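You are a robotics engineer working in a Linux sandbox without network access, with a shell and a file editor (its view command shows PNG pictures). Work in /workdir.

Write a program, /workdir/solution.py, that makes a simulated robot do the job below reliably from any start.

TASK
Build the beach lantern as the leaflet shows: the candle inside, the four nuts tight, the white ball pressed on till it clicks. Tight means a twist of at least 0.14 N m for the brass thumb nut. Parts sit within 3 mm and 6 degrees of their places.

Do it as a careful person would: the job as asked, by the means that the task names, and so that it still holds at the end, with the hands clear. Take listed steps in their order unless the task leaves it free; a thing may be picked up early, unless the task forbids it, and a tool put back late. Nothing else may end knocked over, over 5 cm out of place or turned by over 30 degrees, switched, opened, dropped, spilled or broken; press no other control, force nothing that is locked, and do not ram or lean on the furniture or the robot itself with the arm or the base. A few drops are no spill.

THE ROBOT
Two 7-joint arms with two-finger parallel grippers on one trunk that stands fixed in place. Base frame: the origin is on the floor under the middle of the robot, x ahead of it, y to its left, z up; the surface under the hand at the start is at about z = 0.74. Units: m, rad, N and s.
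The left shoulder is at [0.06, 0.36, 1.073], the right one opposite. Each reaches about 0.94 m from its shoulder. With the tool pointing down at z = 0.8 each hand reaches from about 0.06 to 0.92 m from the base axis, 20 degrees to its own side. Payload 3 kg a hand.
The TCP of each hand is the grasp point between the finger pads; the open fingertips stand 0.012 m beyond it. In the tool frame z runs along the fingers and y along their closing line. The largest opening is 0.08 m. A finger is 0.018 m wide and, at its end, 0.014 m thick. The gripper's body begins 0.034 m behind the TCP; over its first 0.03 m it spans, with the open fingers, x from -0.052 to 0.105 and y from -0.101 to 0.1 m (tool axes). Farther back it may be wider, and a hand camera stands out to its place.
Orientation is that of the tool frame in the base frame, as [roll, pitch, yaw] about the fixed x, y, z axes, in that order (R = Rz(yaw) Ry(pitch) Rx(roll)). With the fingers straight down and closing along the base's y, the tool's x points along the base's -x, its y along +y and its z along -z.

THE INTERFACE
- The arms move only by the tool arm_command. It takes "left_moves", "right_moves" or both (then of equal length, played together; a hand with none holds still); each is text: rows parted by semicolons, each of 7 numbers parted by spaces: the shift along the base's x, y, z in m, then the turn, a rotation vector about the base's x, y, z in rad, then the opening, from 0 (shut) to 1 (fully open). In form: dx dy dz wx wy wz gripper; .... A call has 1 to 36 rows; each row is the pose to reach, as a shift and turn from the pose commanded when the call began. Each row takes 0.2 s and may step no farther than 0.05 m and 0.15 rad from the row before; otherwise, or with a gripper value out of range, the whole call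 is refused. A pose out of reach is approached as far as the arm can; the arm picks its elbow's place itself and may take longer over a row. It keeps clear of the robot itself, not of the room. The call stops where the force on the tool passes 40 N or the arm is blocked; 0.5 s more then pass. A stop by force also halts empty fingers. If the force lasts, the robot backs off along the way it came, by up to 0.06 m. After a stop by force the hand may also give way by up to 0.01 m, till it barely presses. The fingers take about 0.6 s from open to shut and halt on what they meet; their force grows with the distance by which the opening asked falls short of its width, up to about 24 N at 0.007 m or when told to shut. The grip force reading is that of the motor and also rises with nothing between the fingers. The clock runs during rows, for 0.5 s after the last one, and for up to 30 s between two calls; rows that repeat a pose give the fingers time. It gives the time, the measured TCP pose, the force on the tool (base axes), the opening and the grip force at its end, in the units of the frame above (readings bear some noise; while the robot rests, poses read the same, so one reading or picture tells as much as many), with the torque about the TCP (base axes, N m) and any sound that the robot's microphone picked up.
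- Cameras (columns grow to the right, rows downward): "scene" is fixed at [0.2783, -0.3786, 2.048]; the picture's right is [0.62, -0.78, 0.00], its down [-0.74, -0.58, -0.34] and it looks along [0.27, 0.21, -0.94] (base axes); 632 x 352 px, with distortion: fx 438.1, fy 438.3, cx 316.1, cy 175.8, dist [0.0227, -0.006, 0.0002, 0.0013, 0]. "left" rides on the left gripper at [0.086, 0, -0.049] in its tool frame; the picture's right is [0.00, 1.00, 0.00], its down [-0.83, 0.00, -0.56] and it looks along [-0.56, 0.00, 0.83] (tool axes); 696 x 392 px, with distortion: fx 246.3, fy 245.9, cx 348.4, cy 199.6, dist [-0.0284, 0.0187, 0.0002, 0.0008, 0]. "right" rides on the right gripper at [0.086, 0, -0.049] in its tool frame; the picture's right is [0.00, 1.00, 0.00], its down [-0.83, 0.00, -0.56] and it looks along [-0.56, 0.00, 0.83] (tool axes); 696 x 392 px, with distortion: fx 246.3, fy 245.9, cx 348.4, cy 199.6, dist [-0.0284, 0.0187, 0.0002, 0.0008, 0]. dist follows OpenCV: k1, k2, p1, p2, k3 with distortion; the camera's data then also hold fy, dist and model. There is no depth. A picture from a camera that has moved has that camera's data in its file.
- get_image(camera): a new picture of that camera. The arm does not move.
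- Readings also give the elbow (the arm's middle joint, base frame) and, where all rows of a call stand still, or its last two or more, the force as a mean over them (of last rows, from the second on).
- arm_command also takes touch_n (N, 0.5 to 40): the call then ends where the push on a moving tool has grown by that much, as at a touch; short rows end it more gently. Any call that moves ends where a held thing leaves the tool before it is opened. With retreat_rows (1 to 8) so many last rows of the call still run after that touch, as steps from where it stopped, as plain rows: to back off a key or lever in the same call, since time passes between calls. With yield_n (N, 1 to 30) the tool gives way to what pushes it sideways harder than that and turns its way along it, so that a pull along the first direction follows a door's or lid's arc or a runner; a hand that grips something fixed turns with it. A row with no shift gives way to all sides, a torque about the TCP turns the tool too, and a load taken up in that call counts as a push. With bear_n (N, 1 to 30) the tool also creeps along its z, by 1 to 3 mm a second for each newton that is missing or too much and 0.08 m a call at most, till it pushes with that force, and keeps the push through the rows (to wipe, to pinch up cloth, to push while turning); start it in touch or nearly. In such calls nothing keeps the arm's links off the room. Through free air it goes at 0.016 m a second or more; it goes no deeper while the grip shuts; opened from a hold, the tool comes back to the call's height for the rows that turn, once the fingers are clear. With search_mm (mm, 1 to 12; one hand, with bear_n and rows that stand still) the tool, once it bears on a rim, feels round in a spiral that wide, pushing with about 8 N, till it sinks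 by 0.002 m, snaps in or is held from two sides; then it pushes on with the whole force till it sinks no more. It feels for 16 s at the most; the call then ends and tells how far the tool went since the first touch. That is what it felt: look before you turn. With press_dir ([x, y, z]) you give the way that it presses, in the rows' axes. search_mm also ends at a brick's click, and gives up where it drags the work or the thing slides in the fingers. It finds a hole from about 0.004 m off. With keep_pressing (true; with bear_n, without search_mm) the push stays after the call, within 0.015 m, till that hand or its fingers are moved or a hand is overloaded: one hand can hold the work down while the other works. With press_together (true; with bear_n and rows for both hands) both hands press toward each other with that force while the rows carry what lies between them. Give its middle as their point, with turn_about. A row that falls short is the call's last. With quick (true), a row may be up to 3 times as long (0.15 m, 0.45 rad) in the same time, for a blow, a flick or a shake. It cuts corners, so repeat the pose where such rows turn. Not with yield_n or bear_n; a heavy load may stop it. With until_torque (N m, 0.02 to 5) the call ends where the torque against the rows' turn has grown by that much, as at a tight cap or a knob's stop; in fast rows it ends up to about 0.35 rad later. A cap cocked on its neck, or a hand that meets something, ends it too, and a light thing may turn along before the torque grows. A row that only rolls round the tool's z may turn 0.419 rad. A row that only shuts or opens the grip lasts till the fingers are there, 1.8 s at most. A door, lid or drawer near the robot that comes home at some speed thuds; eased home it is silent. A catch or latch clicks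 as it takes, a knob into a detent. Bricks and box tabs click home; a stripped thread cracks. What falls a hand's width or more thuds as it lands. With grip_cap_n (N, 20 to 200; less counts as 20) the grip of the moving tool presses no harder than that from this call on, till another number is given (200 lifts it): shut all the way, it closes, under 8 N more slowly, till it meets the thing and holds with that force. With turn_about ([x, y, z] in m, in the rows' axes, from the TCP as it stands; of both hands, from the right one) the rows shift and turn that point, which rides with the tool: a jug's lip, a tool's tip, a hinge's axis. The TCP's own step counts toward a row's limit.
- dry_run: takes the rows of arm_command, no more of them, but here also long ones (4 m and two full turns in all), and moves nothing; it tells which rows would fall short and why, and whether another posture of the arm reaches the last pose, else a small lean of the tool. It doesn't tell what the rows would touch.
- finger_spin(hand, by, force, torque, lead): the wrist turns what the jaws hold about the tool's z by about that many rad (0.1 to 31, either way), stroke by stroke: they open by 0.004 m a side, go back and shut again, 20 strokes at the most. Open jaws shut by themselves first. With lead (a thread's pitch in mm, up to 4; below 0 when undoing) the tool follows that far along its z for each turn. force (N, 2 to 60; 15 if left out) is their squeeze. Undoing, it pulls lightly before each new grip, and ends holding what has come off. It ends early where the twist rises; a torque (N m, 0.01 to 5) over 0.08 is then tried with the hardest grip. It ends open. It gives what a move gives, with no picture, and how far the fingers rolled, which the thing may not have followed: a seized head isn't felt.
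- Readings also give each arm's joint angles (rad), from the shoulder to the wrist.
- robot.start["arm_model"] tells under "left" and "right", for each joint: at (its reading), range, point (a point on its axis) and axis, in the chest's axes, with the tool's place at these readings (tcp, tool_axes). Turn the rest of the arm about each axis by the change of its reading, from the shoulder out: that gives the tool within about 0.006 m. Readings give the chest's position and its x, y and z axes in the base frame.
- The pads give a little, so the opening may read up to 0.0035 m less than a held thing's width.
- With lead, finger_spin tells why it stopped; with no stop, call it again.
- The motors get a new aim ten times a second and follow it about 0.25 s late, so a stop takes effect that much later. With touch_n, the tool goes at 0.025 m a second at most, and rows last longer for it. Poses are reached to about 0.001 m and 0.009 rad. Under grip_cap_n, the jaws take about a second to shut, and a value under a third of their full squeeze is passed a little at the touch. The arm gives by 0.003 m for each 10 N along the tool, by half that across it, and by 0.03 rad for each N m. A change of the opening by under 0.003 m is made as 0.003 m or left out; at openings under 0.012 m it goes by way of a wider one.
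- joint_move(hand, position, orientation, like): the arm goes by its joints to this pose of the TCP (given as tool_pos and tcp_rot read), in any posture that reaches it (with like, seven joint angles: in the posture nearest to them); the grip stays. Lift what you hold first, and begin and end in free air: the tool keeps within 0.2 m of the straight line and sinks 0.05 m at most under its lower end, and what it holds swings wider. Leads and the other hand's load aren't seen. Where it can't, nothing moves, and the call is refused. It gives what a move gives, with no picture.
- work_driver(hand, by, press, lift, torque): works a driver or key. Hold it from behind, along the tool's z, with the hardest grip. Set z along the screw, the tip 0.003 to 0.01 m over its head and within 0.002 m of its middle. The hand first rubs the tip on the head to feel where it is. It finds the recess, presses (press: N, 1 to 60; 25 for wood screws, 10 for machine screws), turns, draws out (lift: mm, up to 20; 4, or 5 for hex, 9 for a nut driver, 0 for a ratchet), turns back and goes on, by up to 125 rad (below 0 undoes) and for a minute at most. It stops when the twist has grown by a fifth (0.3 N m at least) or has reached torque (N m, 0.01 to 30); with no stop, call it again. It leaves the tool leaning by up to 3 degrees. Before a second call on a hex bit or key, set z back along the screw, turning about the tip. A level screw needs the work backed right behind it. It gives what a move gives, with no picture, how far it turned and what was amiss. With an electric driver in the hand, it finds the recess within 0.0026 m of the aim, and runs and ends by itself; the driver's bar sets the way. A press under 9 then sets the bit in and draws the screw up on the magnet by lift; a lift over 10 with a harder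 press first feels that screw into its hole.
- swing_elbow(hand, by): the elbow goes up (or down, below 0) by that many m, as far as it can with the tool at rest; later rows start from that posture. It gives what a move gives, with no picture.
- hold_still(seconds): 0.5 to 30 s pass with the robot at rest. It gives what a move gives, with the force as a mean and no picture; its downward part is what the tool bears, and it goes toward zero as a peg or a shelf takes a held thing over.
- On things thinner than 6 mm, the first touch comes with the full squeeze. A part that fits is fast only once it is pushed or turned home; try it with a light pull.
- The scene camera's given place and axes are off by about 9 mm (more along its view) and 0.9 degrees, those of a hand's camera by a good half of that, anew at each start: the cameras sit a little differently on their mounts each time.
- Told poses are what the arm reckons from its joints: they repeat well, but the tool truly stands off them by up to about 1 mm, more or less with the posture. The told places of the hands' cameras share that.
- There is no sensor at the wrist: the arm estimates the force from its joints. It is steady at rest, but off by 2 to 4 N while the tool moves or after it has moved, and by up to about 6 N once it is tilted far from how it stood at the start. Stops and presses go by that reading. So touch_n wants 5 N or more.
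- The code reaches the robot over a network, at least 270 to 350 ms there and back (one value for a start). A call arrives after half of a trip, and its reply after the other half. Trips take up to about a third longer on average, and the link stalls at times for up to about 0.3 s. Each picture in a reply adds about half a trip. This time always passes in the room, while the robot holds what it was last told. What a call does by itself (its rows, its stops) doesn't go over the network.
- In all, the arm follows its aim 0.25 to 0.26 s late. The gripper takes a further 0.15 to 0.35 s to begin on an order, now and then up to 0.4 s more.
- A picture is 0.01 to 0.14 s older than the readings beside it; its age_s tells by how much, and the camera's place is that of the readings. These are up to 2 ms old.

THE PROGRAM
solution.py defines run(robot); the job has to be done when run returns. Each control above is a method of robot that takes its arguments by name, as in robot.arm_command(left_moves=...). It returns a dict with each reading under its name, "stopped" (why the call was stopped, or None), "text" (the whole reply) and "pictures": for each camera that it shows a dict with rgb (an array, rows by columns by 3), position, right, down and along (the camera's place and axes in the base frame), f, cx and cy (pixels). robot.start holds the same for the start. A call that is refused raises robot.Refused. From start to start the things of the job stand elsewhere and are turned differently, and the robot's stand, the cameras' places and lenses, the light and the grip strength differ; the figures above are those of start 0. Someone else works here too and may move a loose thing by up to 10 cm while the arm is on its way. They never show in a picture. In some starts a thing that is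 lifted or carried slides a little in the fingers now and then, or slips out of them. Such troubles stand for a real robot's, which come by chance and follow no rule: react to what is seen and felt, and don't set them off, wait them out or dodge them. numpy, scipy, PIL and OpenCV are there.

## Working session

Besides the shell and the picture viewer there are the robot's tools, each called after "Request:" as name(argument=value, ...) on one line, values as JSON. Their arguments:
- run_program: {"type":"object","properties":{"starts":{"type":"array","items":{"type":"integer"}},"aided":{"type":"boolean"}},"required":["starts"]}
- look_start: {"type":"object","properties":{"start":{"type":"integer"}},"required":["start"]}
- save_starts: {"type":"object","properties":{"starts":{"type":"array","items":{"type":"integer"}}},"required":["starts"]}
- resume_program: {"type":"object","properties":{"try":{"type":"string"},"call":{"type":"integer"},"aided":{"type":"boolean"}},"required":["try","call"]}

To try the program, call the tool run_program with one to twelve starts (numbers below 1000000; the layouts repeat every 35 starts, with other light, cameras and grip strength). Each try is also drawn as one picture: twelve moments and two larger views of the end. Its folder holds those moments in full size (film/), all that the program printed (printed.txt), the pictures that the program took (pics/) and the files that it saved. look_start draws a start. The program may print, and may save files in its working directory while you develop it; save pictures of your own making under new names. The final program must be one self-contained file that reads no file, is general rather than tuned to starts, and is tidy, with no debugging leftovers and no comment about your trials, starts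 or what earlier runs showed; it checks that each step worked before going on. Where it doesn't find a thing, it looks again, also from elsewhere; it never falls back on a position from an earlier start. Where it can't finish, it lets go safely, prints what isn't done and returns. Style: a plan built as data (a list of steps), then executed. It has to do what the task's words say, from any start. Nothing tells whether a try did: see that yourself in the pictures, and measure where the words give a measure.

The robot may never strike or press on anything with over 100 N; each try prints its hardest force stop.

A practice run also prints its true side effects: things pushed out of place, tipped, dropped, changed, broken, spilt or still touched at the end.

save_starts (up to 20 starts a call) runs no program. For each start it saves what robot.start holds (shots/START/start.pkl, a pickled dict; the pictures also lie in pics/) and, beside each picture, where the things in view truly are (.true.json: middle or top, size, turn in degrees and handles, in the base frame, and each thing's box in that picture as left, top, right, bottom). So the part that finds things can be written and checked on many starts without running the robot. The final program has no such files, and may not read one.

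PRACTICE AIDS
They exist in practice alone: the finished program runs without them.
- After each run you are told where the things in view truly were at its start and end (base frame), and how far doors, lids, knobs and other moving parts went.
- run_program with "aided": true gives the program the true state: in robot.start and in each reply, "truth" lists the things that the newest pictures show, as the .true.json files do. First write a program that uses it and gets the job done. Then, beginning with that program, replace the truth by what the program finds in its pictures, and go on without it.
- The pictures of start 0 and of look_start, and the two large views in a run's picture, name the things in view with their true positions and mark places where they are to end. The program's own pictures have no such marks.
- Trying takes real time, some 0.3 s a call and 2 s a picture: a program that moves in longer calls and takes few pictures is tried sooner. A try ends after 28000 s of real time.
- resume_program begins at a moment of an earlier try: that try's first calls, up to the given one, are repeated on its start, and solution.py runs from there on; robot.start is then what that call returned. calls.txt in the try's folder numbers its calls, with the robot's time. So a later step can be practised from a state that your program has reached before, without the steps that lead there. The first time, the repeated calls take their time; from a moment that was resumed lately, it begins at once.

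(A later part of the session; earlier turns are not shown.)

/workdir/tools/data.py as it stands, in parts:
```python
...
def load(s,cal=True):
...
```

```bash
cd /workdir; sed -n 1,176p runs/018_start64/log.txt | cut -c1-190
```

```text
[0 0] STEP 0 look over the table
[15 21] R swing_elbow {'hand': 'right', 'by': 0.3} 380,-169.7,1049.5 F -1.1,-0.7,-1.1 gap 0.08  
[37 62] L swing_elbow {'hand': 'left', 'by': 0.3} 408.2,-129.2,930.1 F -0.3,-0.5,-0.3 gap 0.08  
[43 74] FOUND base:403,-319 rame:752,-304 post:469,12 post:530,149 post:510,103 post:490,58 pane:731,28 pane:735,79 pane:743,177 pane:739,129 hood:796,-497 ndle:494,-107 cup:580,-216 nut:709
[43 74] STEP 1 bring the base within reach
[45 100] R swing_elbow {'hand': 'right', 'by': 0.3} 380.4,-380.1,1050.8 F 0.2,0.1,0.2 gap 0.08  
[47 107] f0 candle 494.1,-105.5,740.7 y0.0 d1.4 sh 0.70 47
[49 111] f1 candle 494,-105.6,740.9 y0.0 d0.2 sh 0.73 98
[53 125] R   600.2,-342.4,782.7 F 1.3,-1.7,-2.1 gap 0.0397 TOUCH 
[56 129] f2 candle 600.8,-341.8,739.9 y-30.0 d0.8 sh 0.78 50
[58 132] f3 base 403.1,-318.1,740 y27.7 d0.8 sh 0.96 135
[60 136] f4 base 403.1,-317.9,739.9 y27.7 d0.2 sh 0.92 260
[64 149] R   488.8,-55,853.9 F -0.9,1.3,-3.3 gap 0.0048 TOUCH 
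[67 152] f5 base 440.5,-98.5,740.1 y87.5 d1.5 sh 0.96 135
[67 152] STEP 2 set the cup into the base
[69 157] f6 cup 579.8,-214.2,740.8 y0.0 d1.6 sh 0.72 39
[71 160] f7 cup 579.8,-214.3,741.1 y0.0 d0.0 sh 0.63 73
[76 171] f8 held cup d 0.6,-0.2,0.1 0,-0.8,0 sh 0.89 34 gap 0.0448
[76 171] f9 lantern 440.3,-98.8 y87.5 d -0.2,-0.2 sh 0.94 258
[76 171] f10 guide 440.3,-98.8 y87.5 d 0,0 sh 0.99 145
[78 179] f11 held cup d -0.8,0.4,0.6 0,-0.3,0 sh 0.85 33 gap 0.0448
[78 179] f12 lantern 439.6,-98 y87.6 d -0.7,0.8 sh 0.73 78
[78 179] f13 guide 439.5,-98 y87.6 d 0,0 sh 0.78 75
[80 181] seated 439.8,-98.3,774.7 left to go 0,-0.5 rot 0,0,0 
[81 184] R   439.6,-99,774.6 F 0.6,0.1,1.4 gap 0.0448 TOUCH 
[82 184] PROUD cup -0.1
[87 191] f14 FILLED cup True 0.90 [0.83 0.98] 74 d 0.5,-2.2,1.5
[87 191] STEP 3 stand the candle in the cup
[89 196] f15 candle 601.3,-341.2,739.9 y-30.0 d0.8 sh 0.76 51
[91 199] f16 candle 601.7,-340.5,740 y-30.0 d0.8 sh 0.70 92
[96 210] f17 held candle d -1,0.1,-0.5 0,-0.1,0 sh 0.87 41 gap 0.039
[96 210] f18 lantern 440.4,-99 y87.5 d 0.8,-1.1 sh 0.90 321
[96 210] f19 guide 440,-100 y87.5 d -0.4,-1 sh 0.94 49
[98 218] f20 held candle d -0.1,0,0 0,0,0 sh 0.94 44 gap 0.039
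[98 218] f21 lantern 440.2,-98.7 y88.3 d -0.2,0.4 sh 0.72 176
[98 218] f22 guide 440,-98.7 y88.3 d -0.2,0 sh 0.74 31
[100 220] seated 440.1,-99.6,800 left to go -0.1,0.9 rot 0,0,0 
[102 226] R  {'touch_n': 10} 440,-100.5,800.7 F 0.6,0.5,0.2 gap 0.039 TOUCH 
[103 226] PROUD candle 0.7
[108 232] f23 FILLED candle True 0.74 [0.86 0.62] 64 d -0.1,-1.2,0.9
[108 232] STEP 4 slide post 1 over its rod
[110 237] f24 post 510.2,104.1,749.9 y-114.3 d0.8 sh 0.95 98
[112 240] f25 post 510.1,103.9,750.4 y-113.7 d0.2 sh 0.95 170
[117 250] f26 held post d -0.2,-0.3,-0.4 -0.1,0.1,0 sh 0.95 106 gap 0.0179
[117 250] f27 lantern 440.7,-99.1 y87.4 d 0.5,-0.4 sh 0.83 289
[117 250] f28 guide 395.7,-49.9 y-92.6 d -0.1,0.1 sh 1.00 42
[119 252] f29 held post d 0.1,-0.1,-0.1 -0.1,0,0 sh 0.95 106 gap 0.0179
[119 252] f30 lantern 440.8,-99 y87.4 d 0.1,0 sh 0.81 282
[119 252] f31 guide 395.9,-49.9 y-92.6 d -0.1,0 sh 1.00 42
[121 255] seated 396,-50.1,854 left to go 0.7,0.3 rot 0,0,0 
[124 269] R  {'touch_n': 10} 395.8,-50.1,854.4 F -1,-1.2,-2.2 gap 0.0179 TOUCH 
[125 269] PROUD post 0.4
[130 275] f32 FILLED post True 0.87 [0.9  0.84] 222 d -0.3,-0.4,0.4
[130 275] STEP 5 slide post 2 over its rod
[132 278] f33 post 489.7,58.1,750.1 y-114.7 d0.5 sh 0.90 92
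[134 282] f34 post 489.9,58.6,750.4 y-114.5 d0.5 sh 0.99 168
[139 294] f35 held post d -0.3,-0.4,-0.3 -0.1,-0.1,0 sh 0.97 108 gap 0.0179
[139 294] f36 lantern 441.1,-98.3 y87.5 d 0.3,0.7 sh 0.79 406
[139 294] f37 guide 391.9,-142.8 y-2.5 d -0.2,0.5 sh 0.79 33
[141 296] f38 held post d 0.1,0,-0.1 0,-0.1,0 sh 0.95 106 gap 0.0179
[141 296] f39 lantern 441,-98.2 y87.4 d -0.1,0.2 sh 0.81 417
[141 296] f40 guide 391.6,-142.6 y-2.6 d -0.3,0.4 sh 0.83 35
[143 299] seated 392.3,-143,854.1 left to go -0.2,-0.4 rot 0,0,0 
[144 302] R   392.1,-143.6,973.2 F -0.4,-0.1,-2 gap 0.0179 TOUCH 
[147 306] R swing_elbow {'hand': 'right', 'by': 0.3} 391.9,-144.2,994.4 F 0,-0.4,-2 gap 0.0179  
[149 308] f41 held post d 0.1,0,-0.1 0,-0.1,0 sh 0.98 109 gap 0.0179
[149 308] f42 lantern 441,-98.6 y87.3 d 0.1,-0.5 sh 0.75 390
[149 308] f43 guide 392.1,-142.7 y-2.7 d 0.2,0.7 sh 0.76 32
[151 310] f44 held post d 0.2,0,-0.1 0,-0.1,0 sh 0.99 110 gap 0.0179
[151 310] f45 lantern 441,-98.5 y87.6 d 0,0.2 sh 0.82 423
[151 310] f46 guide 391.8,-143.1 y-2.4 d -0.2,0.3 sh 0.81 34
[153 313] seated 391.9,-143.8,853.8 left to go 0,-0.2 rot 0,0,0 
[156 326] R  {'touch_n': 10} 391.7,-144.5,853.7 F 0.8,-0.9,-0.8 gap 0.0179 TOUCH 
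[157 326] PROUD post -0.4
[162 332] f47 FILLED post True 0.92 [0.91 0.92] 229 d 0.1,0.1,0.3
[162 332] STEP 6 slide post 3 over its rod
[164 337] f48 post 530.1,150.2,750.1 y-113.7 d1.3 sh 0.79 114
[166 340] f49 post 530.6,150.1,750.9 y-113.9 d0.6 sh 0.79 234
[171 354] f50 held post d -0.5,-0.5,-0.5 0.1,0.1,0 sh 0.95 108 gap 0.0179
[171 354] f51 lantern 440.5,-99.5 y88.2 d -0.5,-1 sh 0.79 389
[171 354] f52 guide 486,-147.9 y88.2 d 0,0 sh 1.00 42
[173 356] f53 held post d 0.1,0,-0.1 0,0,0 sh 0.96 109 gap 0.0179
[173 356] f54 lantern 440.4,-99.3 y88.0 d -0.1,0.2 sh 0.78 381
[173 356] f55 guide 485.9,-147.9 y88.0 d 0.1,0 sh 1.00 42
[175 359] seated 485.5,-147.8,853.9 left to go 0.7,-0.1 rot 0,0,0 
[178 372] R  {'touch_n': 10} 486.3,-149.1,854 F -0.3,1.2,-1.2 gap 0.0179 TOUCH 
[179 372] PROUD post 0.2
[184 378] f56 FILLED post True 0.96 [0.96 0.95] 246 d -0.4,-0.3,0.8
[184 378] STEP 7 slide post 4 over its rod
[185 382] R  {} 424.4,-281.7,989.3 F 0,0.7,-2.1 gap 0.0301 stopped in row 8 (right hand): the arm was blocked (forearm on something outside); the commanded pose is now the measured one {'the
[185 382] RAISED Trouble('the right hand was stopped on its way')
[186 384] R swing_elbow {'hand': 'right', 'by': 0.3} 424.2,-281.3,989.6 F 0.8,0.5,-1.8 gap 0.0301  
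[198 406] L swing_elbow {'hand': 'left', 'by': 0.3} 409.6,260.1,1049.1 F 0.8,0.1,0.7 gap 0.08  
[200 410] R swing_elbow {'hand': 'right', 'by': 0.3} 379.5,-380.9,1050.2 F 0,-0.7,-1.7 gap 0.0301  
[208 426] FOUND rame:752,-305 post:469,12 pane:731,27 pane:735,79 pane:739,128 pane:743,178 hood:796,-498 nut:709,-104 nut:692,-199 nut:606,-94 nut:655,-277 ball:645,-46
[208 426] STEP 7 slide post 4 over its rod
[211 441] f58 post 470.3,12,749.6 y-113.7 d0.9 sh 0.94 136
[213 445] f59 post 470,11.9,749.7 y-113.9 d0.3 sh 0.92 269
[218 456] f60 held post d -0.1,0.7,-0.3 -0.1,0.1,0 sh 0.85 100 gap 0.0179
[218 456] f61 lantern 441.7,-100.4 y87.7 d 0,-0.3 sh 0.79 518
[218 456] f62 guide 490.5,-55 y177.7 d 0,0.3 sh 1.00 42
[220 458] f63 held post d 0,0,-0.1 0,-0.1,0 sh 0.84 99 gap 0.0179
[220 458] f64 lantern 441.6,-100.4 y87.7 d -0.1,0 sh 0.77 504
[220 458] f65 guide 490.4,-55 y177.7 d 0,0.4 sh 1.00 42
[222 461] seated 489.7,-54.8,854.1 left to go 0.2,-0.3 rot 0,0,0 
[225 474] L  {'touch_n': 10} 490.2,-55.3,853.6 F -0.8,0.4,0.4 gap 0.0179 TOUCH 
[226 474] PROUD post 0.2
[231 480] f66 FILLED post True 0.88 [0.85 0.92] 233 d 0.6,0,-0.4
[231 480] STEP 8 slide pane 1 into its grooves
[232 483] L swing_elbow {'hand': 'left', 'by': 0.3} 490.3,-55.3,911.9 F -1.4,-0.6,-2.4 gap 0.0301  
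[234 487] f67 pane 743.2,177.6,746 y175.1 d0.2 sh 0.86 65
[236 491] f68 pane 743.3,177.6,746.1 y175.2 d0.1 sh 0.89 133
[241 503] f69 held pane d 0.6,0.7,-0.2 -0.1,-0.2,0.1 sh 0.79 53 gap 0.0026
[241 503] f70 lantern 441.9,-100.1 y88.2 d 0.3,0.3 sh 0.80 725
[241 503] f71 guide 394.8,-99.3 y88.2 d -0.1,-0.6 sh 0.90 241
[243 505] f72 held pane d 0.2,0.1,-0.1 0,0,-0.1 sh 0.79 54 gap 0.0026
[243 505] f73 lantern 442.1,-100.2 y88.2 d 0.2,0 sh 0.79 706
[243 505] f74 guide 394.9,-99.2 y88.2 d -0.2,-0.5 sh 0.82 220
[245 508] seated 394.1,-99.6,853.7 left to go -0.2,-0.2 rot 0,0,0 
[247 520] L  {'touch_n': 10} 394.2,-99.7,853 F -1.3,-0.2,-0.3 gap 0.0026 TOUCH 
[248 520] PROUD pane -0.3
[253 526] f75 FILLED pane True 0.96 [0.92 1.  ] 54 d -0.7,0,-0.1
[253 526] STEP 9 slide pane 2 into its grooves
[255 531] f76 pane 738.9,127.9,745.9 y175.2 d0.4 sh 0.79 60
[257 535] f77 pane 738.9,127.8,746 y175.3 d0.1 sh 0.91 131
[262 546] f78 held pane d -1,0.3,11.3 -0.2,-1.6,0 sh 0.84 53 gap 0.0026
[262 546] f79 lantern 441.4,-100 y88.2 d -0.7,0.2 sh 0.83 707
[262 546] f80 guide 439.6,-147 y178.1 d -0.3,0 sh 0.88 239
[264 548] f81 held pane d -2.1,-0.1,7.4 -0.1,-0.5,-0.1 sh 0.76 47 gap 0.0026
[264 548] f82 lantern 441.5,-99.9 y88.1 d 0.1,0 sh 0.84 713
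[264 548] f83 guide 439.7,-147 y178.0 d -0.2,0 sh 0.93 253
[266 551] seated 436.2,-147.1,872.7 left to go -0.1,-0.9 rot 0,0,0 
[268 555] L  {'touch_n': 10} 436,-147.3,967.7 F 1.2,-0.3,-0.6 gap 0.0026 TOUCH 
[272 560] f84 held pane d 0.3,0,0.1 -0.1,0.1,0 sh 0.87 54 gap 0.0026
[272 560] f85 lantern 441.3,-99.7 y88.2 d -0.1,0.2 sh 0.86 730
[272 560] f86 guide 439.7,-146.7 y178.1 d -0.2,0 sh 0.94 253
[274 563] f87 held pane d -0.8,0,2.6 0,0,-0.1 sh 0.83 53 gap 0.0026
[274 563] f88 lantern 441.4,-99.9 y88.2 d 0.1,-0.2 sh 0.85 733
[274 563] f89 guide 439.6,-146.9 y178.1 d -0.3,0 sh 0.94 255
[276 566] seated 436.1,-146.5,875.4 left to go 0.2,0 rot 0,0,0 
[278 571] L  {'touch_n': 10} 436.5,-145.8,967.8 F 0.5,-0.2,-0.1 gap 0.0026 TOUCH 
[282 575] f90 held pane d 0.5,0.1,0.2 0,0.1,0 sh 0.88 57 gap 0.0026
[282 575] f91 lantern 441.4,-99.9 y88.2 d 0,0 sh 0.84 722
[282 575] f92 guide 439.3,-146.9 y178.1 d -0.7,0 sh 0.89 242
[284 578] f93 held pane d -0.3,-0.1,0.1 -0.1,0,0 sh 0.86 56 gap 0.0026
[284 578] f94 lantern 441.3,-99.9 y88.2 d -0.1,0.1 sh 0.85 726
[284 578] f95 guide 439.7,-146.8 y178.1 d -0.2,0 sh 0.93 251
[286 581] seated 435.5,-147.2,875.7 left to go 0.5,0.1 rot 0,0,0 (0.001, 0)
[288 586] L  {'touch_n': 10} 436.6,-146.8,967.9 F 0.3,0.7,1 gap 0.0026 TOUCH 
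[292 590] f96 held pane d 0,0,0.1 0,-0.1,0 sh 0.78 50 gap 0.0026
[292 590] f97 lantern 441.2,-99.9 y88.1 d -0.1,-0.1 sh 0.85 729
[292 590] f98 guide 439.3,-146.9 y178.0 d -0.4,0 sh 0.95 260
[294 593] f99 held pane d 0,0,0 0,0,0 sh 0.88 56 gap 0.0026
[294 593] f100 lantern 441.4,-100.2 y88.2 d 0.2,-0.2 sh 0.84 724
[294 593] f101 guide 439.7,-147.2 y178.1 d -0.2,0 sh 0.90 245
[296 596] seated 437.4,-147.6,875.7 left to go -0.1,-0.3 rot 0,0,0 (-0.001, 0)
[298 601] L  {'touch_n': 10} 438.2,-147.2,967.5 F -0.1,-0.1,-1 gap 0.0026 TOUCH 
[302 606] f102 held pane d -1.8,0,9.8 0,-0.6,0 sh 0.89 59 gap 0.0026
[302 606] f103 lantern 441,-99.9 y88.1 d -0.4,0.3 sh 0.84 717
[302 606] f104 guide 439.4,-146.9 y178.0 d -0.1,0 sh 0.90 245
[304 608] f105 held pane d -1.5,-0.1,-0.8 0,1,0 sh 0.87 58 gap 0.0026
[304 608] f106 lantern 441.2,-99.8 y88.2 d 0.2,0.1 sh 0.85 728
[304 608] f107 guide 439.3,-146.8 y178.1 d -0.5,0 sh 0.97 264
[306 611] seated 434.7,-145,884.9 left to go -0.3,0.4 rot 0,0,0 (0, 0.0008)
[308 617] L  {'touch_n': 10} 435.1,-144.2,967.3 F -0.7,0.3,1.1 gap 0.0026 TOUCH 
[312 621] f108 held pane d 0.2,0,0 0,-0.1,0.1 sh 0.87 58 gap 0.0026
[312 621] f109 lantern 441.5,-99.7 y88.2 d 0.2,0.1 sh 0.81 700
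[312 621] f110 guide 439.7,-146.7 y178.0 d -0.3,0 sh 0.91 248
[314 624] f111 held pane d -0.2,-0.1,0 0,0.1,0 sh 0.81 54 gap 0.0026
[314 624] f112 lantern 441.3,-99.8 y88.1 d -0.1,-0.1 sh 0.82 716
[314 624] f113 guide 439.6,-146.9 y178.0 d -0.2,0 sh 0.90 244
[316 627] seated 433.6,-147.8,884.8 left to go 0.2,0 rot 0,0,0 (0, -0.0008)
[318 633] L  {'touch_n': 10} 434,-148,968.1 F -0.3,1.3,1 gap 0.0026 TOUCH 
[320 635] RAISED Trouble("the pane won't go in")
[335 662] R swing_elbow {'hand': 'right', 'by': 0.3} 349.6,-149.6,1050.3 F -0.1,0.7,-0.4 gap 0.0797  
[341 673] FOUND rame:752,-305 pane:731,27 pane:735,78 hood:797,-498 nut:709,-104 nut:606,-94 nut:692,-199 nut:656,-277 ball:646,-47
```

View /workdir/runs/018_start64/film.png

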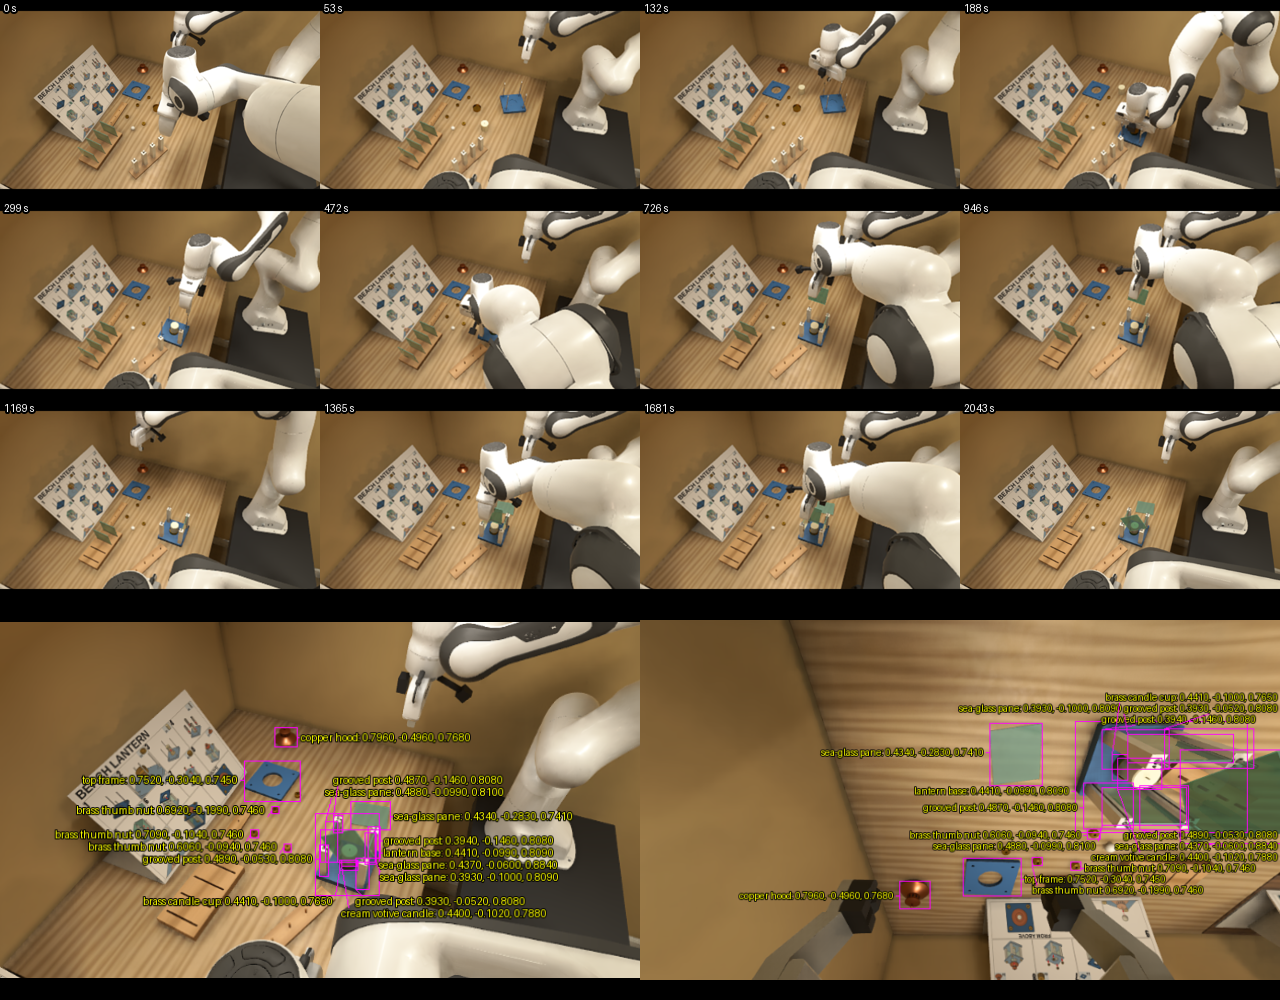

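```bash
cd /workdir; python3 tools/show.py 018_start64 69 78 81 84 102 111
```

```text
(no output)
```

View /workdir/view/a.png

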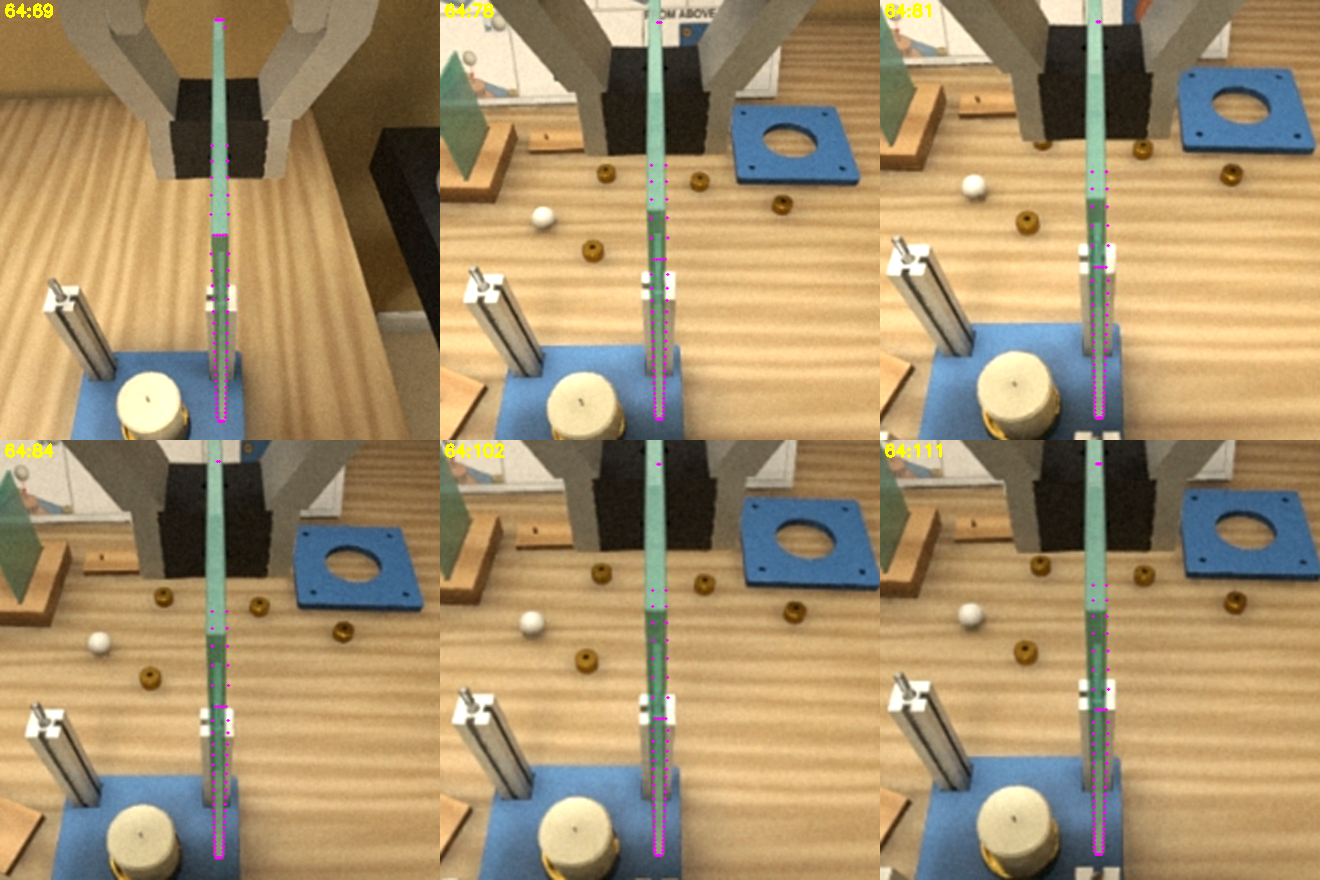

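```bash
cd /workdir; cat > tools/tr.py <<'E'
import pickle,sys,numpy as np
from scipy.spatial.transform import Rotation as R
np.set_printoptions(precision=2,suppress=True,linewidth=200)
D=pickle.load(open(f'/workdir/runs/{sys.argv[1]}/dev.pkl','rb'))
a,b=int(sys.argv[2]),int(sys.argv[3]); hand=sys.argv[4] if len(sys.argv)>4 else 'right'
for c,h,name,p,rot,el,j,F,gap in D['trace']:
    if a<=c<=b and h==hand:
        M=R.from_euler('xyz',rot).as_matrix()
        print(c,name[:5],np.array(p),'yaw %.2f'%np.arctan2(-M[0,1],M[1,1]),'z',M[:,2],'el',np.array(el),'j',np.array(j))
E
python3 tools/tr.py 018_start40 0 45; echo; python3 tools/tr.py 018_start64 130 200; grep -n "forearm" runs/018*/log.txt runs/01[567]*/log.txt | cut -c1-420; python3 - <<'E'
import pickle,numpy as np
for r in ('018_start40','018_start64','018_start35'):
    D=pickle.load(open(f'/workdir/runs/{r}/dev.pkl','rb'))
    s=D['states'][1][1]; print(r,s['rest']['bounds'])
import glob
s=pickle.load(open(sorted(glob.glob('/workdir/shots/*/start.pkl'))[0],'rb'))
import pprint; pprint.pprint(s['arm_model']['right'])
E
```

```text
1 arm_c [ 0.38 -0.38  1.05] yaw -0.00 z [ 0. -0. -1.] el [-0.09 -0.36  1.36] j [-0.01 -0.72 -0.06  2.78 -0.04  1.08 -0.03]
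13 arm_c [ 0.38 -0.17  1.05] yaw -0.00 z [-0. -0. -1.] el [-0.04 -0.36  1.38] j [ 0.23 -0.55  0.29  2.64  0.18  1.03  0.39]
15 swing [ 0.38 -0.17  1.05] yaw -0.00 z [-0. -0. -1.] el [-0.04 -0.36  1.38] j [ 0.23 -0.55  0.29  2.64  0.18  1.03  0.39]
16 arm_c [ 0.68 -0.17  1.05] yaw -0.00 z [-0. -0. -1.] el [ 0.24 -0.32  1.35] j [ 0.1   0.33  0.23  1.69 -0.08  1.13  0.35]
18 arm_c [ 0.72 -0.38  1.05] yaw -0.00 z [-0. -0. -1.] el [ 0.25 -0.37  1.34] j [-0.12  0.36  0.11  1.64 -0.04  1.15 -0.01]
20 arm_c [ 0.38 -0.38  1.05] yaw -0.00 z [ 0. -0. -1.] el [-0.09 -0.34  1.37] j [-0.12 -0.72  0.06  2.78  0.04  1.08 -0.1 ]
22 arm_c [ 0.67 -0.02  0.93] yaw 0.51 z [-0. -0. -1.] el [ 0.3  -0.27  1.28] j [ 0.25  0.64  0.32  1.55 -0.23  0.99  0.13]
24 arm_c [ 0.67 -0.02  0.93] yaw -0.89 z [ 0.  0. -1.] el [ 0.28 -0.25  1.29] j [ 0.41  0.61  0.11  1.57 -0.07  0.97  1.44]
26 arm_c [ 0.62 -0.05  0.93] yaw 0.51 z [ 0.26  0.14 -0.95] el [ 0.24 -0.3   1.34] j [ 0.17  0.37  0.34  2.09 -0.28  0.41  0.2 ]
28 arm_c [ 0.67 -0.02  0.93] yaw 1.91 z [-0.  0. -1.] el [ 0.31 -0.3   1.27] j [ 0.04  0.7   0.59  1.54 -0.43  1.03 -1.17]
30 swing [ 0.67 -0.02  0.93] yaw 1.91 z [-0.  0. -1.] el [ 0.28 -0.25  1.28] j [ 0.42  0.61  0.11  1.56 -0.07  0.98 -1.36]
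31 arm_c [ 0.65 -0.03  0.93] yaw 0.51 z [-0.34 -0.19 -0.92] el [ 0.3  -0.21  1.23] j [ 0.6   0.81 -0.14  1.18  0.09  1.56 -0.04]
33 arm_c [ 0.39 -0.37  1.04] yaw 0.02 z [-0.02 -0.01 -1.  ] el [-0.06 -0.42  1.37] j [ 0.27 -0.68 -0.28  2.76 -0.21  1.07  0.14]
34 swing [ 0.39 -0.37  1.04] yaw 0.02 z [-0.03 -0.01 -1.  ] el [-0.07 -0.36  1.37] j [ 0.01 -0.65 -0.02  2.77 -0.03  1.05 -0.02]
35 arm_c [ 0.38 -0.38  1.05] yaw 0.00 z [-0. -0. -1.] el [-0.09 -0.36  1.36] j [-0.01 -0.72 -0.05  2.78 -0.04  1.08 -0.03]

131 arm_c [0.49 0.06 0.91] yaw 1.16 z [ 0.  0. -1.] el [ 0.18 -0.21  1.34] j [ 1.03  0.37 -0.27  2.03  0.14  0.75 -0.48]
133 arm_c [0.49 0.06 0.87] yaw 1.14 z [-0.01 -0.   -1.  ] el [ 0.19 -0.19  1.32] j [ 1.05  0.45 -0.28  2.03  0.19  0.69 -0.5 ]
135 arm_c [0.49 0.06 0.85] yaw 1.15 z [ 0. -0. -1.] el [ 0.19 -0.18  1.31] j [ 1.03  0.49 -0.27  2.03  0.2   0.64 -0.51]
136 arm_c [0.49 0.06 0.85] yaw 1.15 z [ 0. -0. -1.] el [ 0.19 -0.18  1.31] j [ 1.03  0.49 -0.27  2.03  0.2   0.64 -0.51]
137 arm_c [0.49 0.06 1.01] yaw 1.15 z [ 0. -0. -1.] el [ 0.15 -0.25  1.36] j [ 1.05  0.22 -0.29  1.95  0.07  0.98 -0.42]
138 arm_c [ 0.39 -0.14  1.  ] yaw 3.10 z [-0. -0. -1.] el [ 0.06 -0.43  1.39] j [ 1.03 -0.41 -0.46  2.64 -0.23  0.89 -2.34]
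140 arm_c [ 0.39 -0.14  1.  ] yaw 3.10 z [-0. -0. -1.] el [ 0.06 -0.43  1.39] j [ 1.03 -0.41 -0.46  2.64 -0.23  0.89 -2.34]
142 arm_c [ 0.39 -0.14  0.98] yaw 3.10 z [-0. -0. -1.] el [ 0.07 -0.42  1.39] j [ 1.04 -0.36 -0.48  2.67 -0.22  0.81 -2.35]
144 arm_c [ 0.39 -0.14  0.97] yaw 3.10 z [-0. -0. -1.] el [ 0.07 -0.41  1.4 ] j [ 1.04 -0.34 -0.48  2.68 -0.22  0.79 -2.36]
146 arm_c [ 0.39 -0.14  0.99] yaw 3.10 z [-0. -0. -1.] el [ 0.07 -0.42  1.39] j [ 1.03 -0.39 -0.46  2.65 -0.23  0.86 -2.35]
147 swing [ 0.39 -0.14  0.99] yaw 3.10 z [-0. -0. -1.] el [ 0.07 -0.42  1.39] j [ 1.03 -0.39 -0.46  2.65 -0.23  0.85 -2.35]
148 arm_c [ 0.39 -0.15  1.01] yaw 3.10 z [ 0.01  0.   -1.  ] el [ 0.06 -0.43  1.39] j [ 1.02 -0.42 -0.45  2.65 -0.23  0.88 -2.34]
150 arm_c [ 0.39 -0.14  1.  ] yaw 3.10 z [ 0.01  0.   -1.  ] el [ 0.06 -0.43  1.39] j [ 1.02 -0.41 -0.45  2.65 -0.23  0.87 -2.34]
152 arm_c [ 0.39 -0.14  0.98] yaw 3.10 z [ 0.01  0.   -1.  ] el [ 0.07 -0.42  1.39] j [ 1.03 -0.37 -0.47  2.68 -0.23  0.81 -2.35]
154 arm_c [ 0.39 -0.14  0.97] yaw 3.10 z [ 0.  0. -1.] el [ 0.07 -0.41  1.39] j [ 1.03 -0.34 -0.47  2.69 -0.22  0.76 -2.36]
155 arm_c [ 0.39 -0.14  0.86] yaw 3.10 z [ 0.  0. -1.] el [ 0.13 -0.32  1.39] j [ 1.09 -0.01 -0.52  2.75 -0.01  0.4  -2.51]
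156 arm_c [ 0.39 -0.14  0.85] yaw 3.10 z [ 0.  0. -1.] el [ 0.13 -0.31  1.39] j [ 1.09  0.02 -0.51  2.75  0.04  0.37 -2.55]
158 arm_c [ 0.39 -0.14  0.85] yaw 3.10 z [ 0.  0. -1.] el [ 0.13 -0.31  1.39] j [ 1.09  0.02 -0.51  2.75  0.04  0.37 -2.55]
159 arm_c [ 0.39 -0.14  0.86] yaw 3.10 z [ 0.  0. -1.] el [ 0.13 -0.32  1.39] j [ 1.08 -0.02 -0.51  2.75 -0.02  0.41 -2.5 ]
161 arm_c [ 0.39 -0.15  0.91] yaw 3.10 z [ 0.  0. -1.] el [ 0.1  -0.37  1.4 ] j [ 1.04 -0.18 -0.49  2.73 -0.16  0.57 -2.41]
163 arm_c [0.53 0.15 0.91] yaw 2.73 z [-0. -0. -1.] el [ 0.19 -0.15  1.28] j [ 1.12  0.65 -0.36  1.6   0.27  0.94 -2.06]
165 arm_c [0.53 0.15 0.87] yaw 2.73 z [-0. -0. -1.] el [ 0.2  -0.14  1.26] j [ 1.1   0.71 -0.33  1.61  0.28  0.87 -2.07]
167 arm_c [0.53 0.15 0.85] yaw 2.72 z [ 0.   -0.01 -1.  ] el [ 0.21 -0.13  1.25] j [ 1.1   0.74 -0.32  1.6   0.28  0.85 -2.06]
168 arm_c [0.53 0.15 0.85] yaw 2.72 z [ 0.   -0.01 -1.  ] el [ 0.21 -0.13  1.25] j [ 1.1   0.74 -0.32  1.6   0.28  0.85 -2.06]
169 arm_c [0.53 0.15 1.01] yaw 2.72 z [ 0.   -0.01 -1.  ] el [ 0.19 -0.17  1.31] j [ 1.11  0.53 -0.36  1.51  0.19  1.15 -2.  ]
170 arm_c [ 0.49 -0.15  1.01] yaw -0.04 z [-0.01 -0.   -1.  ] el [ 0.12 -0.38  1.39] j [ 1.23 -0.18 -0.76  2.4  -0.15  0.89  0.62]
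172 arm_c [ 0.49 -0.15  1.  ] yaw -0.03 z [ 0.  0. -1.] el [ 0.12 -0.38  1.39] j [ 1.23 -0.18 -0.76  2.4  -0.16  0.87  0.61]
174 arm_c [ 0.48 -0.15  0.98] yaw -0.03 z [ 0.  0. -1.] el [ 0.12 -0.36  1.39] j [ 1.23 -0.13 -0.77  2.43 -0.12  0.8   0.58]
176 arm_c [ 0.49 -0.15  0.97] yaw -0.03 z [ 0.  0. -1.] el [ 0.12 -0.35  1.39] j [ 1.23 -0.1  -0.77  2.44 -0.09  0.77  0.56]
177 arm_c [ 0.49 -0.15  0.86] yaw -0.03 z [ 0.  0. -1.] el [ 0.16 -0.26  1.37] j [ 1.21  0.23 -0.71  2.48  0.32  0.5   0.27]
178 arm_c [ 0.49 -0.15  0.85] yaw -0.03 z [ 0.  0. -1.] el [ 0.16 -0.25  1.36] j [ 1.19  0.26 -0.68  2.47  0.35  0.49  0.24]
180 arm_c [ 0.49 -0.15  0.85] yaw -0.03 z [ 0.  0. -1.] el [ 0.16 -0.25  1.36] j [ 1.19  0.26 -0.68  2.48  0.35  0.49  0.24]
181 arm_c [ 0.49 -0.15  0.87] yaw -0.03 z [ 0.  0. -1.] el [ 0.16 -0.26  1.37] j [ 1.21  0.22 -0.71  2.48  0.3   0.51  0.28]
183 arm_c [ 0.49 -0.15  0.91] yaw -0.03 z [ 0.  0. -1.] el [ 0.14 -0.3   1.38] j [ 1.25  0.07 -0.79  2.48  0.09  0.61  0.43]
185 arm_c [ 0.42 -0.28  0.99] yaw -0.01 z [ 0.  0. -1.] el [ 0.03 -0.48  1.38] j [ 0.88 -0.54 -0.7   2.72 -0.43  0.89  0.55]
186 swing [ 0.42 -0.28  0.99] yaw -0.01 z [ 0.  0. -1.] el [ 0.01 -0.41  1.39] j [ 0.47 -0.44 -0.27  2.73 -0.15  0.83  0.34]
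187 arm_c [ 0.38 -0.38  1.05] yaw 0.01 z [-0.  0. -1.] el [-0.09 -0.43  1.36] j [ 0.3  -0.76 -0.35  2.77 -0.27  1.11  0.15]
200 swing [ 0.38 -0.38  1.05] yaw 0.01 z [-0.  0. -1.] el [-0.09 -0.4   1.36] j [ 0.15 -0.73 -0.2   2.77 -0.15  1.09  0.06]
runs/018_start40/log.txt:4:[33 59] R  {} 387.9,-366.9,1037.4 F 0.2,0.1,0.1 gap 0.0801 stopped in row 13 (right hand): the arm was blocked; the commanded pose is now the measured one {'the right forearm leant on something, up to 100 N': '', 'hardest press of base, trunk or arm so far': '98 N', 'stops so far': 1}
runs/018_start64/log.txt:90:[185 382] R  {} 424.4,-281.7,989.3 F 0,0.7,-2.1 gap 0.0301 stopped in row 8 (right hand): the arm was blocked (forearm on something outside); the commanded pose is now the measured one {'the right forearm leant on something, up to 74 N': '', 'stops so far': 1}
018_start40 ((np.float64(0.3000000000000001), np.float64(1.0790400071540143)), (np.float64(-0.5399999999999998), np.float64(0.44800000000000106)))
018_start64 ((np.float64(0.24800000000000005), np.float64(1.0349070053298746)), (np.float64(-0.6019999999999999), np.float64(0.398000000000001)))
018_start35 ((np.float64(0.25000000000000006), np.float64(1.036708871802159)), (np.float64(-0.5899999999999999), np.float64(0.398000000000001)))
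{'at': [0.03142, -0.04747, -0.0089, 2.15426, 0.00035, 1.0355, 0.02199],
 'axis': [[0.0, 0.0, 1.0],
          [-0.0314, 0.9995, 0.0],
          [-0.0474, -0.0015, 0.9989],
          [-0.0226, 0.9997, 0.0004],
          [0.8596, 0.0196, -0.5106],
          [-0.0224, 0.9998, 0.0007],
          [-0.0006, 0.0007, -1.0]],
 'point': [[0.06, -0.36, 0.0],
           [0.06, -0.36, 0.0],
           [0.045, -0.3605, 0.3156],
           [0.1274, -0.3586, 0.3196],
           [0.4996, -0.3502, 0.1944],
           [0.4996, -0.3502, 0.1944],
           [0.5875, -0.3481, 0.0874]],
 'range': [[-2.86234, 2.86234],
           [-1.72788, 1.72788],
           [-2.86234, 2.86234],
           [0.10472, 3.03687],
           [-2.86234, 2.86234],
           [-0.57596, 3.12414],
           [-3.64774, 2.07694]],
 'slides': [False, False, False, False, False, False, False],
 'tcp': [0.5874, -0.348, -0.0126],
 'tool_axes': [[-1.0, -0.0005, 0.0006],
               [-0.0005, 1.0, 0.0007],
               [-0.0006, 0.0007, -1.0]]}
```

```bash
cd /workdir; for r in runs/01[2-8]_* runs/008_*; do echo $r $(stat -c %y $r/solution.py | cut -c6-19) $(stat -c %y $r/film.png | cut -c6-19) calls $(wc -l < $r/calls.txt) pics $(grep -c get_image $r/calls.txt) spins $(grep -c finger_spin $r/calls.txt) $(tail -1 $r/calls.txt | cut -c1-30); done; ls -la --time-style=full-iso /tmp/bash_jobs.$UID | tail -30 | cut -c30-70
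```

```text
runs/012_start30 12-30 18:22:39 01-01 00:00:00 calls 22 pics 0 spins 1 22 73.2 s arm_command
runs/013_start30 12-30 18:36:55 01-01 00:00:00 calls 272 pics 94 spins 0 272 604.7 s get_image
runs/014_start30 12-30 20:13:41 01-01 00:00:00 calls 300 pics 108 spins 12 300 1030.6 s get_image
runs/015_start12 12-30 21:34:23 01-01 00:00:00 calls 41 pics 19 spins 0 41 75.4 s get_image
runs/015_start14 12-30 21:34:21 01-01 00:00:00 calls 41 pics 19 spins 0 41 72.8 s get_image
runs/015_start15 12-30 21:33:58 01-01 00:00:00 calls 41 pics 19 spins 0 41 73.2 s get_image
runs/015_start17 12-30 21:34:23 01-01 00:00:00 calls 41 pics 19 spins 0 41 72.9 s get_image
runs/015_start18 12-30 21:34:00 01-01 00:00:00 calls 41 pics 19 spins 0 41 74.9 s get_image
runs/015_start2 12-30 21:34:00 01-01 00:00:00 calls 41 pics 19 spins 0 41 75.0 s get_image
runs/015_start5 12-30 21:34:43 01-01 00:00:00 calls 41 pics 19 spins 0 41 75.5 s get_image
runs/015_start6 12-30 21:34:22 01-01 00:00:00 calls 41 pics 19 spins 0 41 81.2 s get_image
runs/015_start8 12-30 21:34:01 01-01 00:00:00 calls 41 pics 19 spins 0 41 74.7 s get_image
runs/016_start20 12-30 21:37:54 01-01 00:00:00 calls 41 pics 19 spins 0 41 75.4 s get_image
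runs/016_start23 12-30 21:38:37 01-01 00:00:00 calls 41 pics 19 spins 0 41 74.9 s get_image
runs/016_start24 12-30 21:38:15 01-01 00:00:00 calls 41 pics 19 spins 0 41 71.8 s get_image
runs/016_start26 12-30 21:37:53 01-01 00:00:00 calls 41 pics 19 spins 0 41 73.2 s get_image
runs/016_start28 12-30 21:38:15 01-01 00:00:00 calls 41 pics 19 spins 0 41 74.6 s get_image
runs/016_start29 12-30 21:37:53 01-01 00:00:00 calls 100 pics 44 spins 0 100 156.8 s arm_command
runs/016_start31 12-30 21:38:17 01-01 00:00:00 calls 41 pics 19 spins 0 41 71.8 s get_image
runs/016_start33 12-30 21:37:53 01-01 00:00:00 calls 41 pics 19 spins 0 41 72.0 s get_image
runs/016_start34 12-30 21:38:16 01-01 00:00:00 calls 41 pics 19 spins 0 41 76.0 s get_image
runs/017_start0 12-30 22:46:12 01-01 00:00:00 calls 18 pics 10 spins 0 18 23.4 s get_image
runs/018_start35 12-30 22:55:39 01-01 00:00:00 calls 797 pics 319 spins 56 797 2433.0 s arm_command
runs/018_start40 12-30 22:55:38 01-01 00:00:00 calls 524 pics 198 spins 6 524 1435.8 s arm_command
runs/018_start64 12-30 22:55:39 01-01 00:00:00 calls 1037 pics 404 spins 0 1037 2043.3 s arm_command
runs/008_start10 12-30 13:16:36 01-01 00:00:00 calls 41 pics 18 spins 0 41 74.1 s arm_command
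runs/008_start13 12-30 13:16:32 01-01 00:00:00 calls 41 pics 18 spins 0 41 76.5 s arm_command
runs/008_start16 12-30 13:16:37 01-01 00:00:00 calls 41 pics 18 spins 0 41 75.9 s arm_command
runs/008_start19 12-30 13:15:50 01-01 00:00:00 calls 41 pics 18 spins 0 41 74.6 s arm_command
runs/008_start22 12-30 13:15:50 01-01 00:00:00 calls 41 pics 18 spins 0 41 77.4 s arm_command
runs/008_start25 12-30 13:16:10 01-01 00:00:00 calls 41 pics 18 spins 0 41 77.4 s arm_command
runs/008_start27 12-30 13:15:50 01-01 00:00:00 calls 41 pics 18 spins 0 41 75.3 s arm_command
runs/008_start29 12-30 13:16:14 01-01 00:00:00 calls 28 pics 12 spins 0 28 46.6 s arm_command
runs/008_start30 12-30 13:16:36 01-01 00:00:00 calls 41 pics 18 spins 0 41 75.8 s arm_command
runs/008_start32 12-30 13:15:50 01-01 00:00:00 calls 41 pics 18 spins 0 41 72.2 s arm_command
runs/008_start4 12-30 13:16:15 01-01 00:00:00 calls 41 pics 18 spins 0 41 74.3 s arm_command
runs/008_start7 12-30 13:16:15 01-01 00:00:00 calls 41 pics 18 spins 0 41 73.9 s arm_command

 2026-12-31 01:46:34.721975751 +0000 .
 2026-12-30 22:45:15.478760820 +0000 ..
 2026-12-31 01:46:34.728971891 +0000 18a4
```

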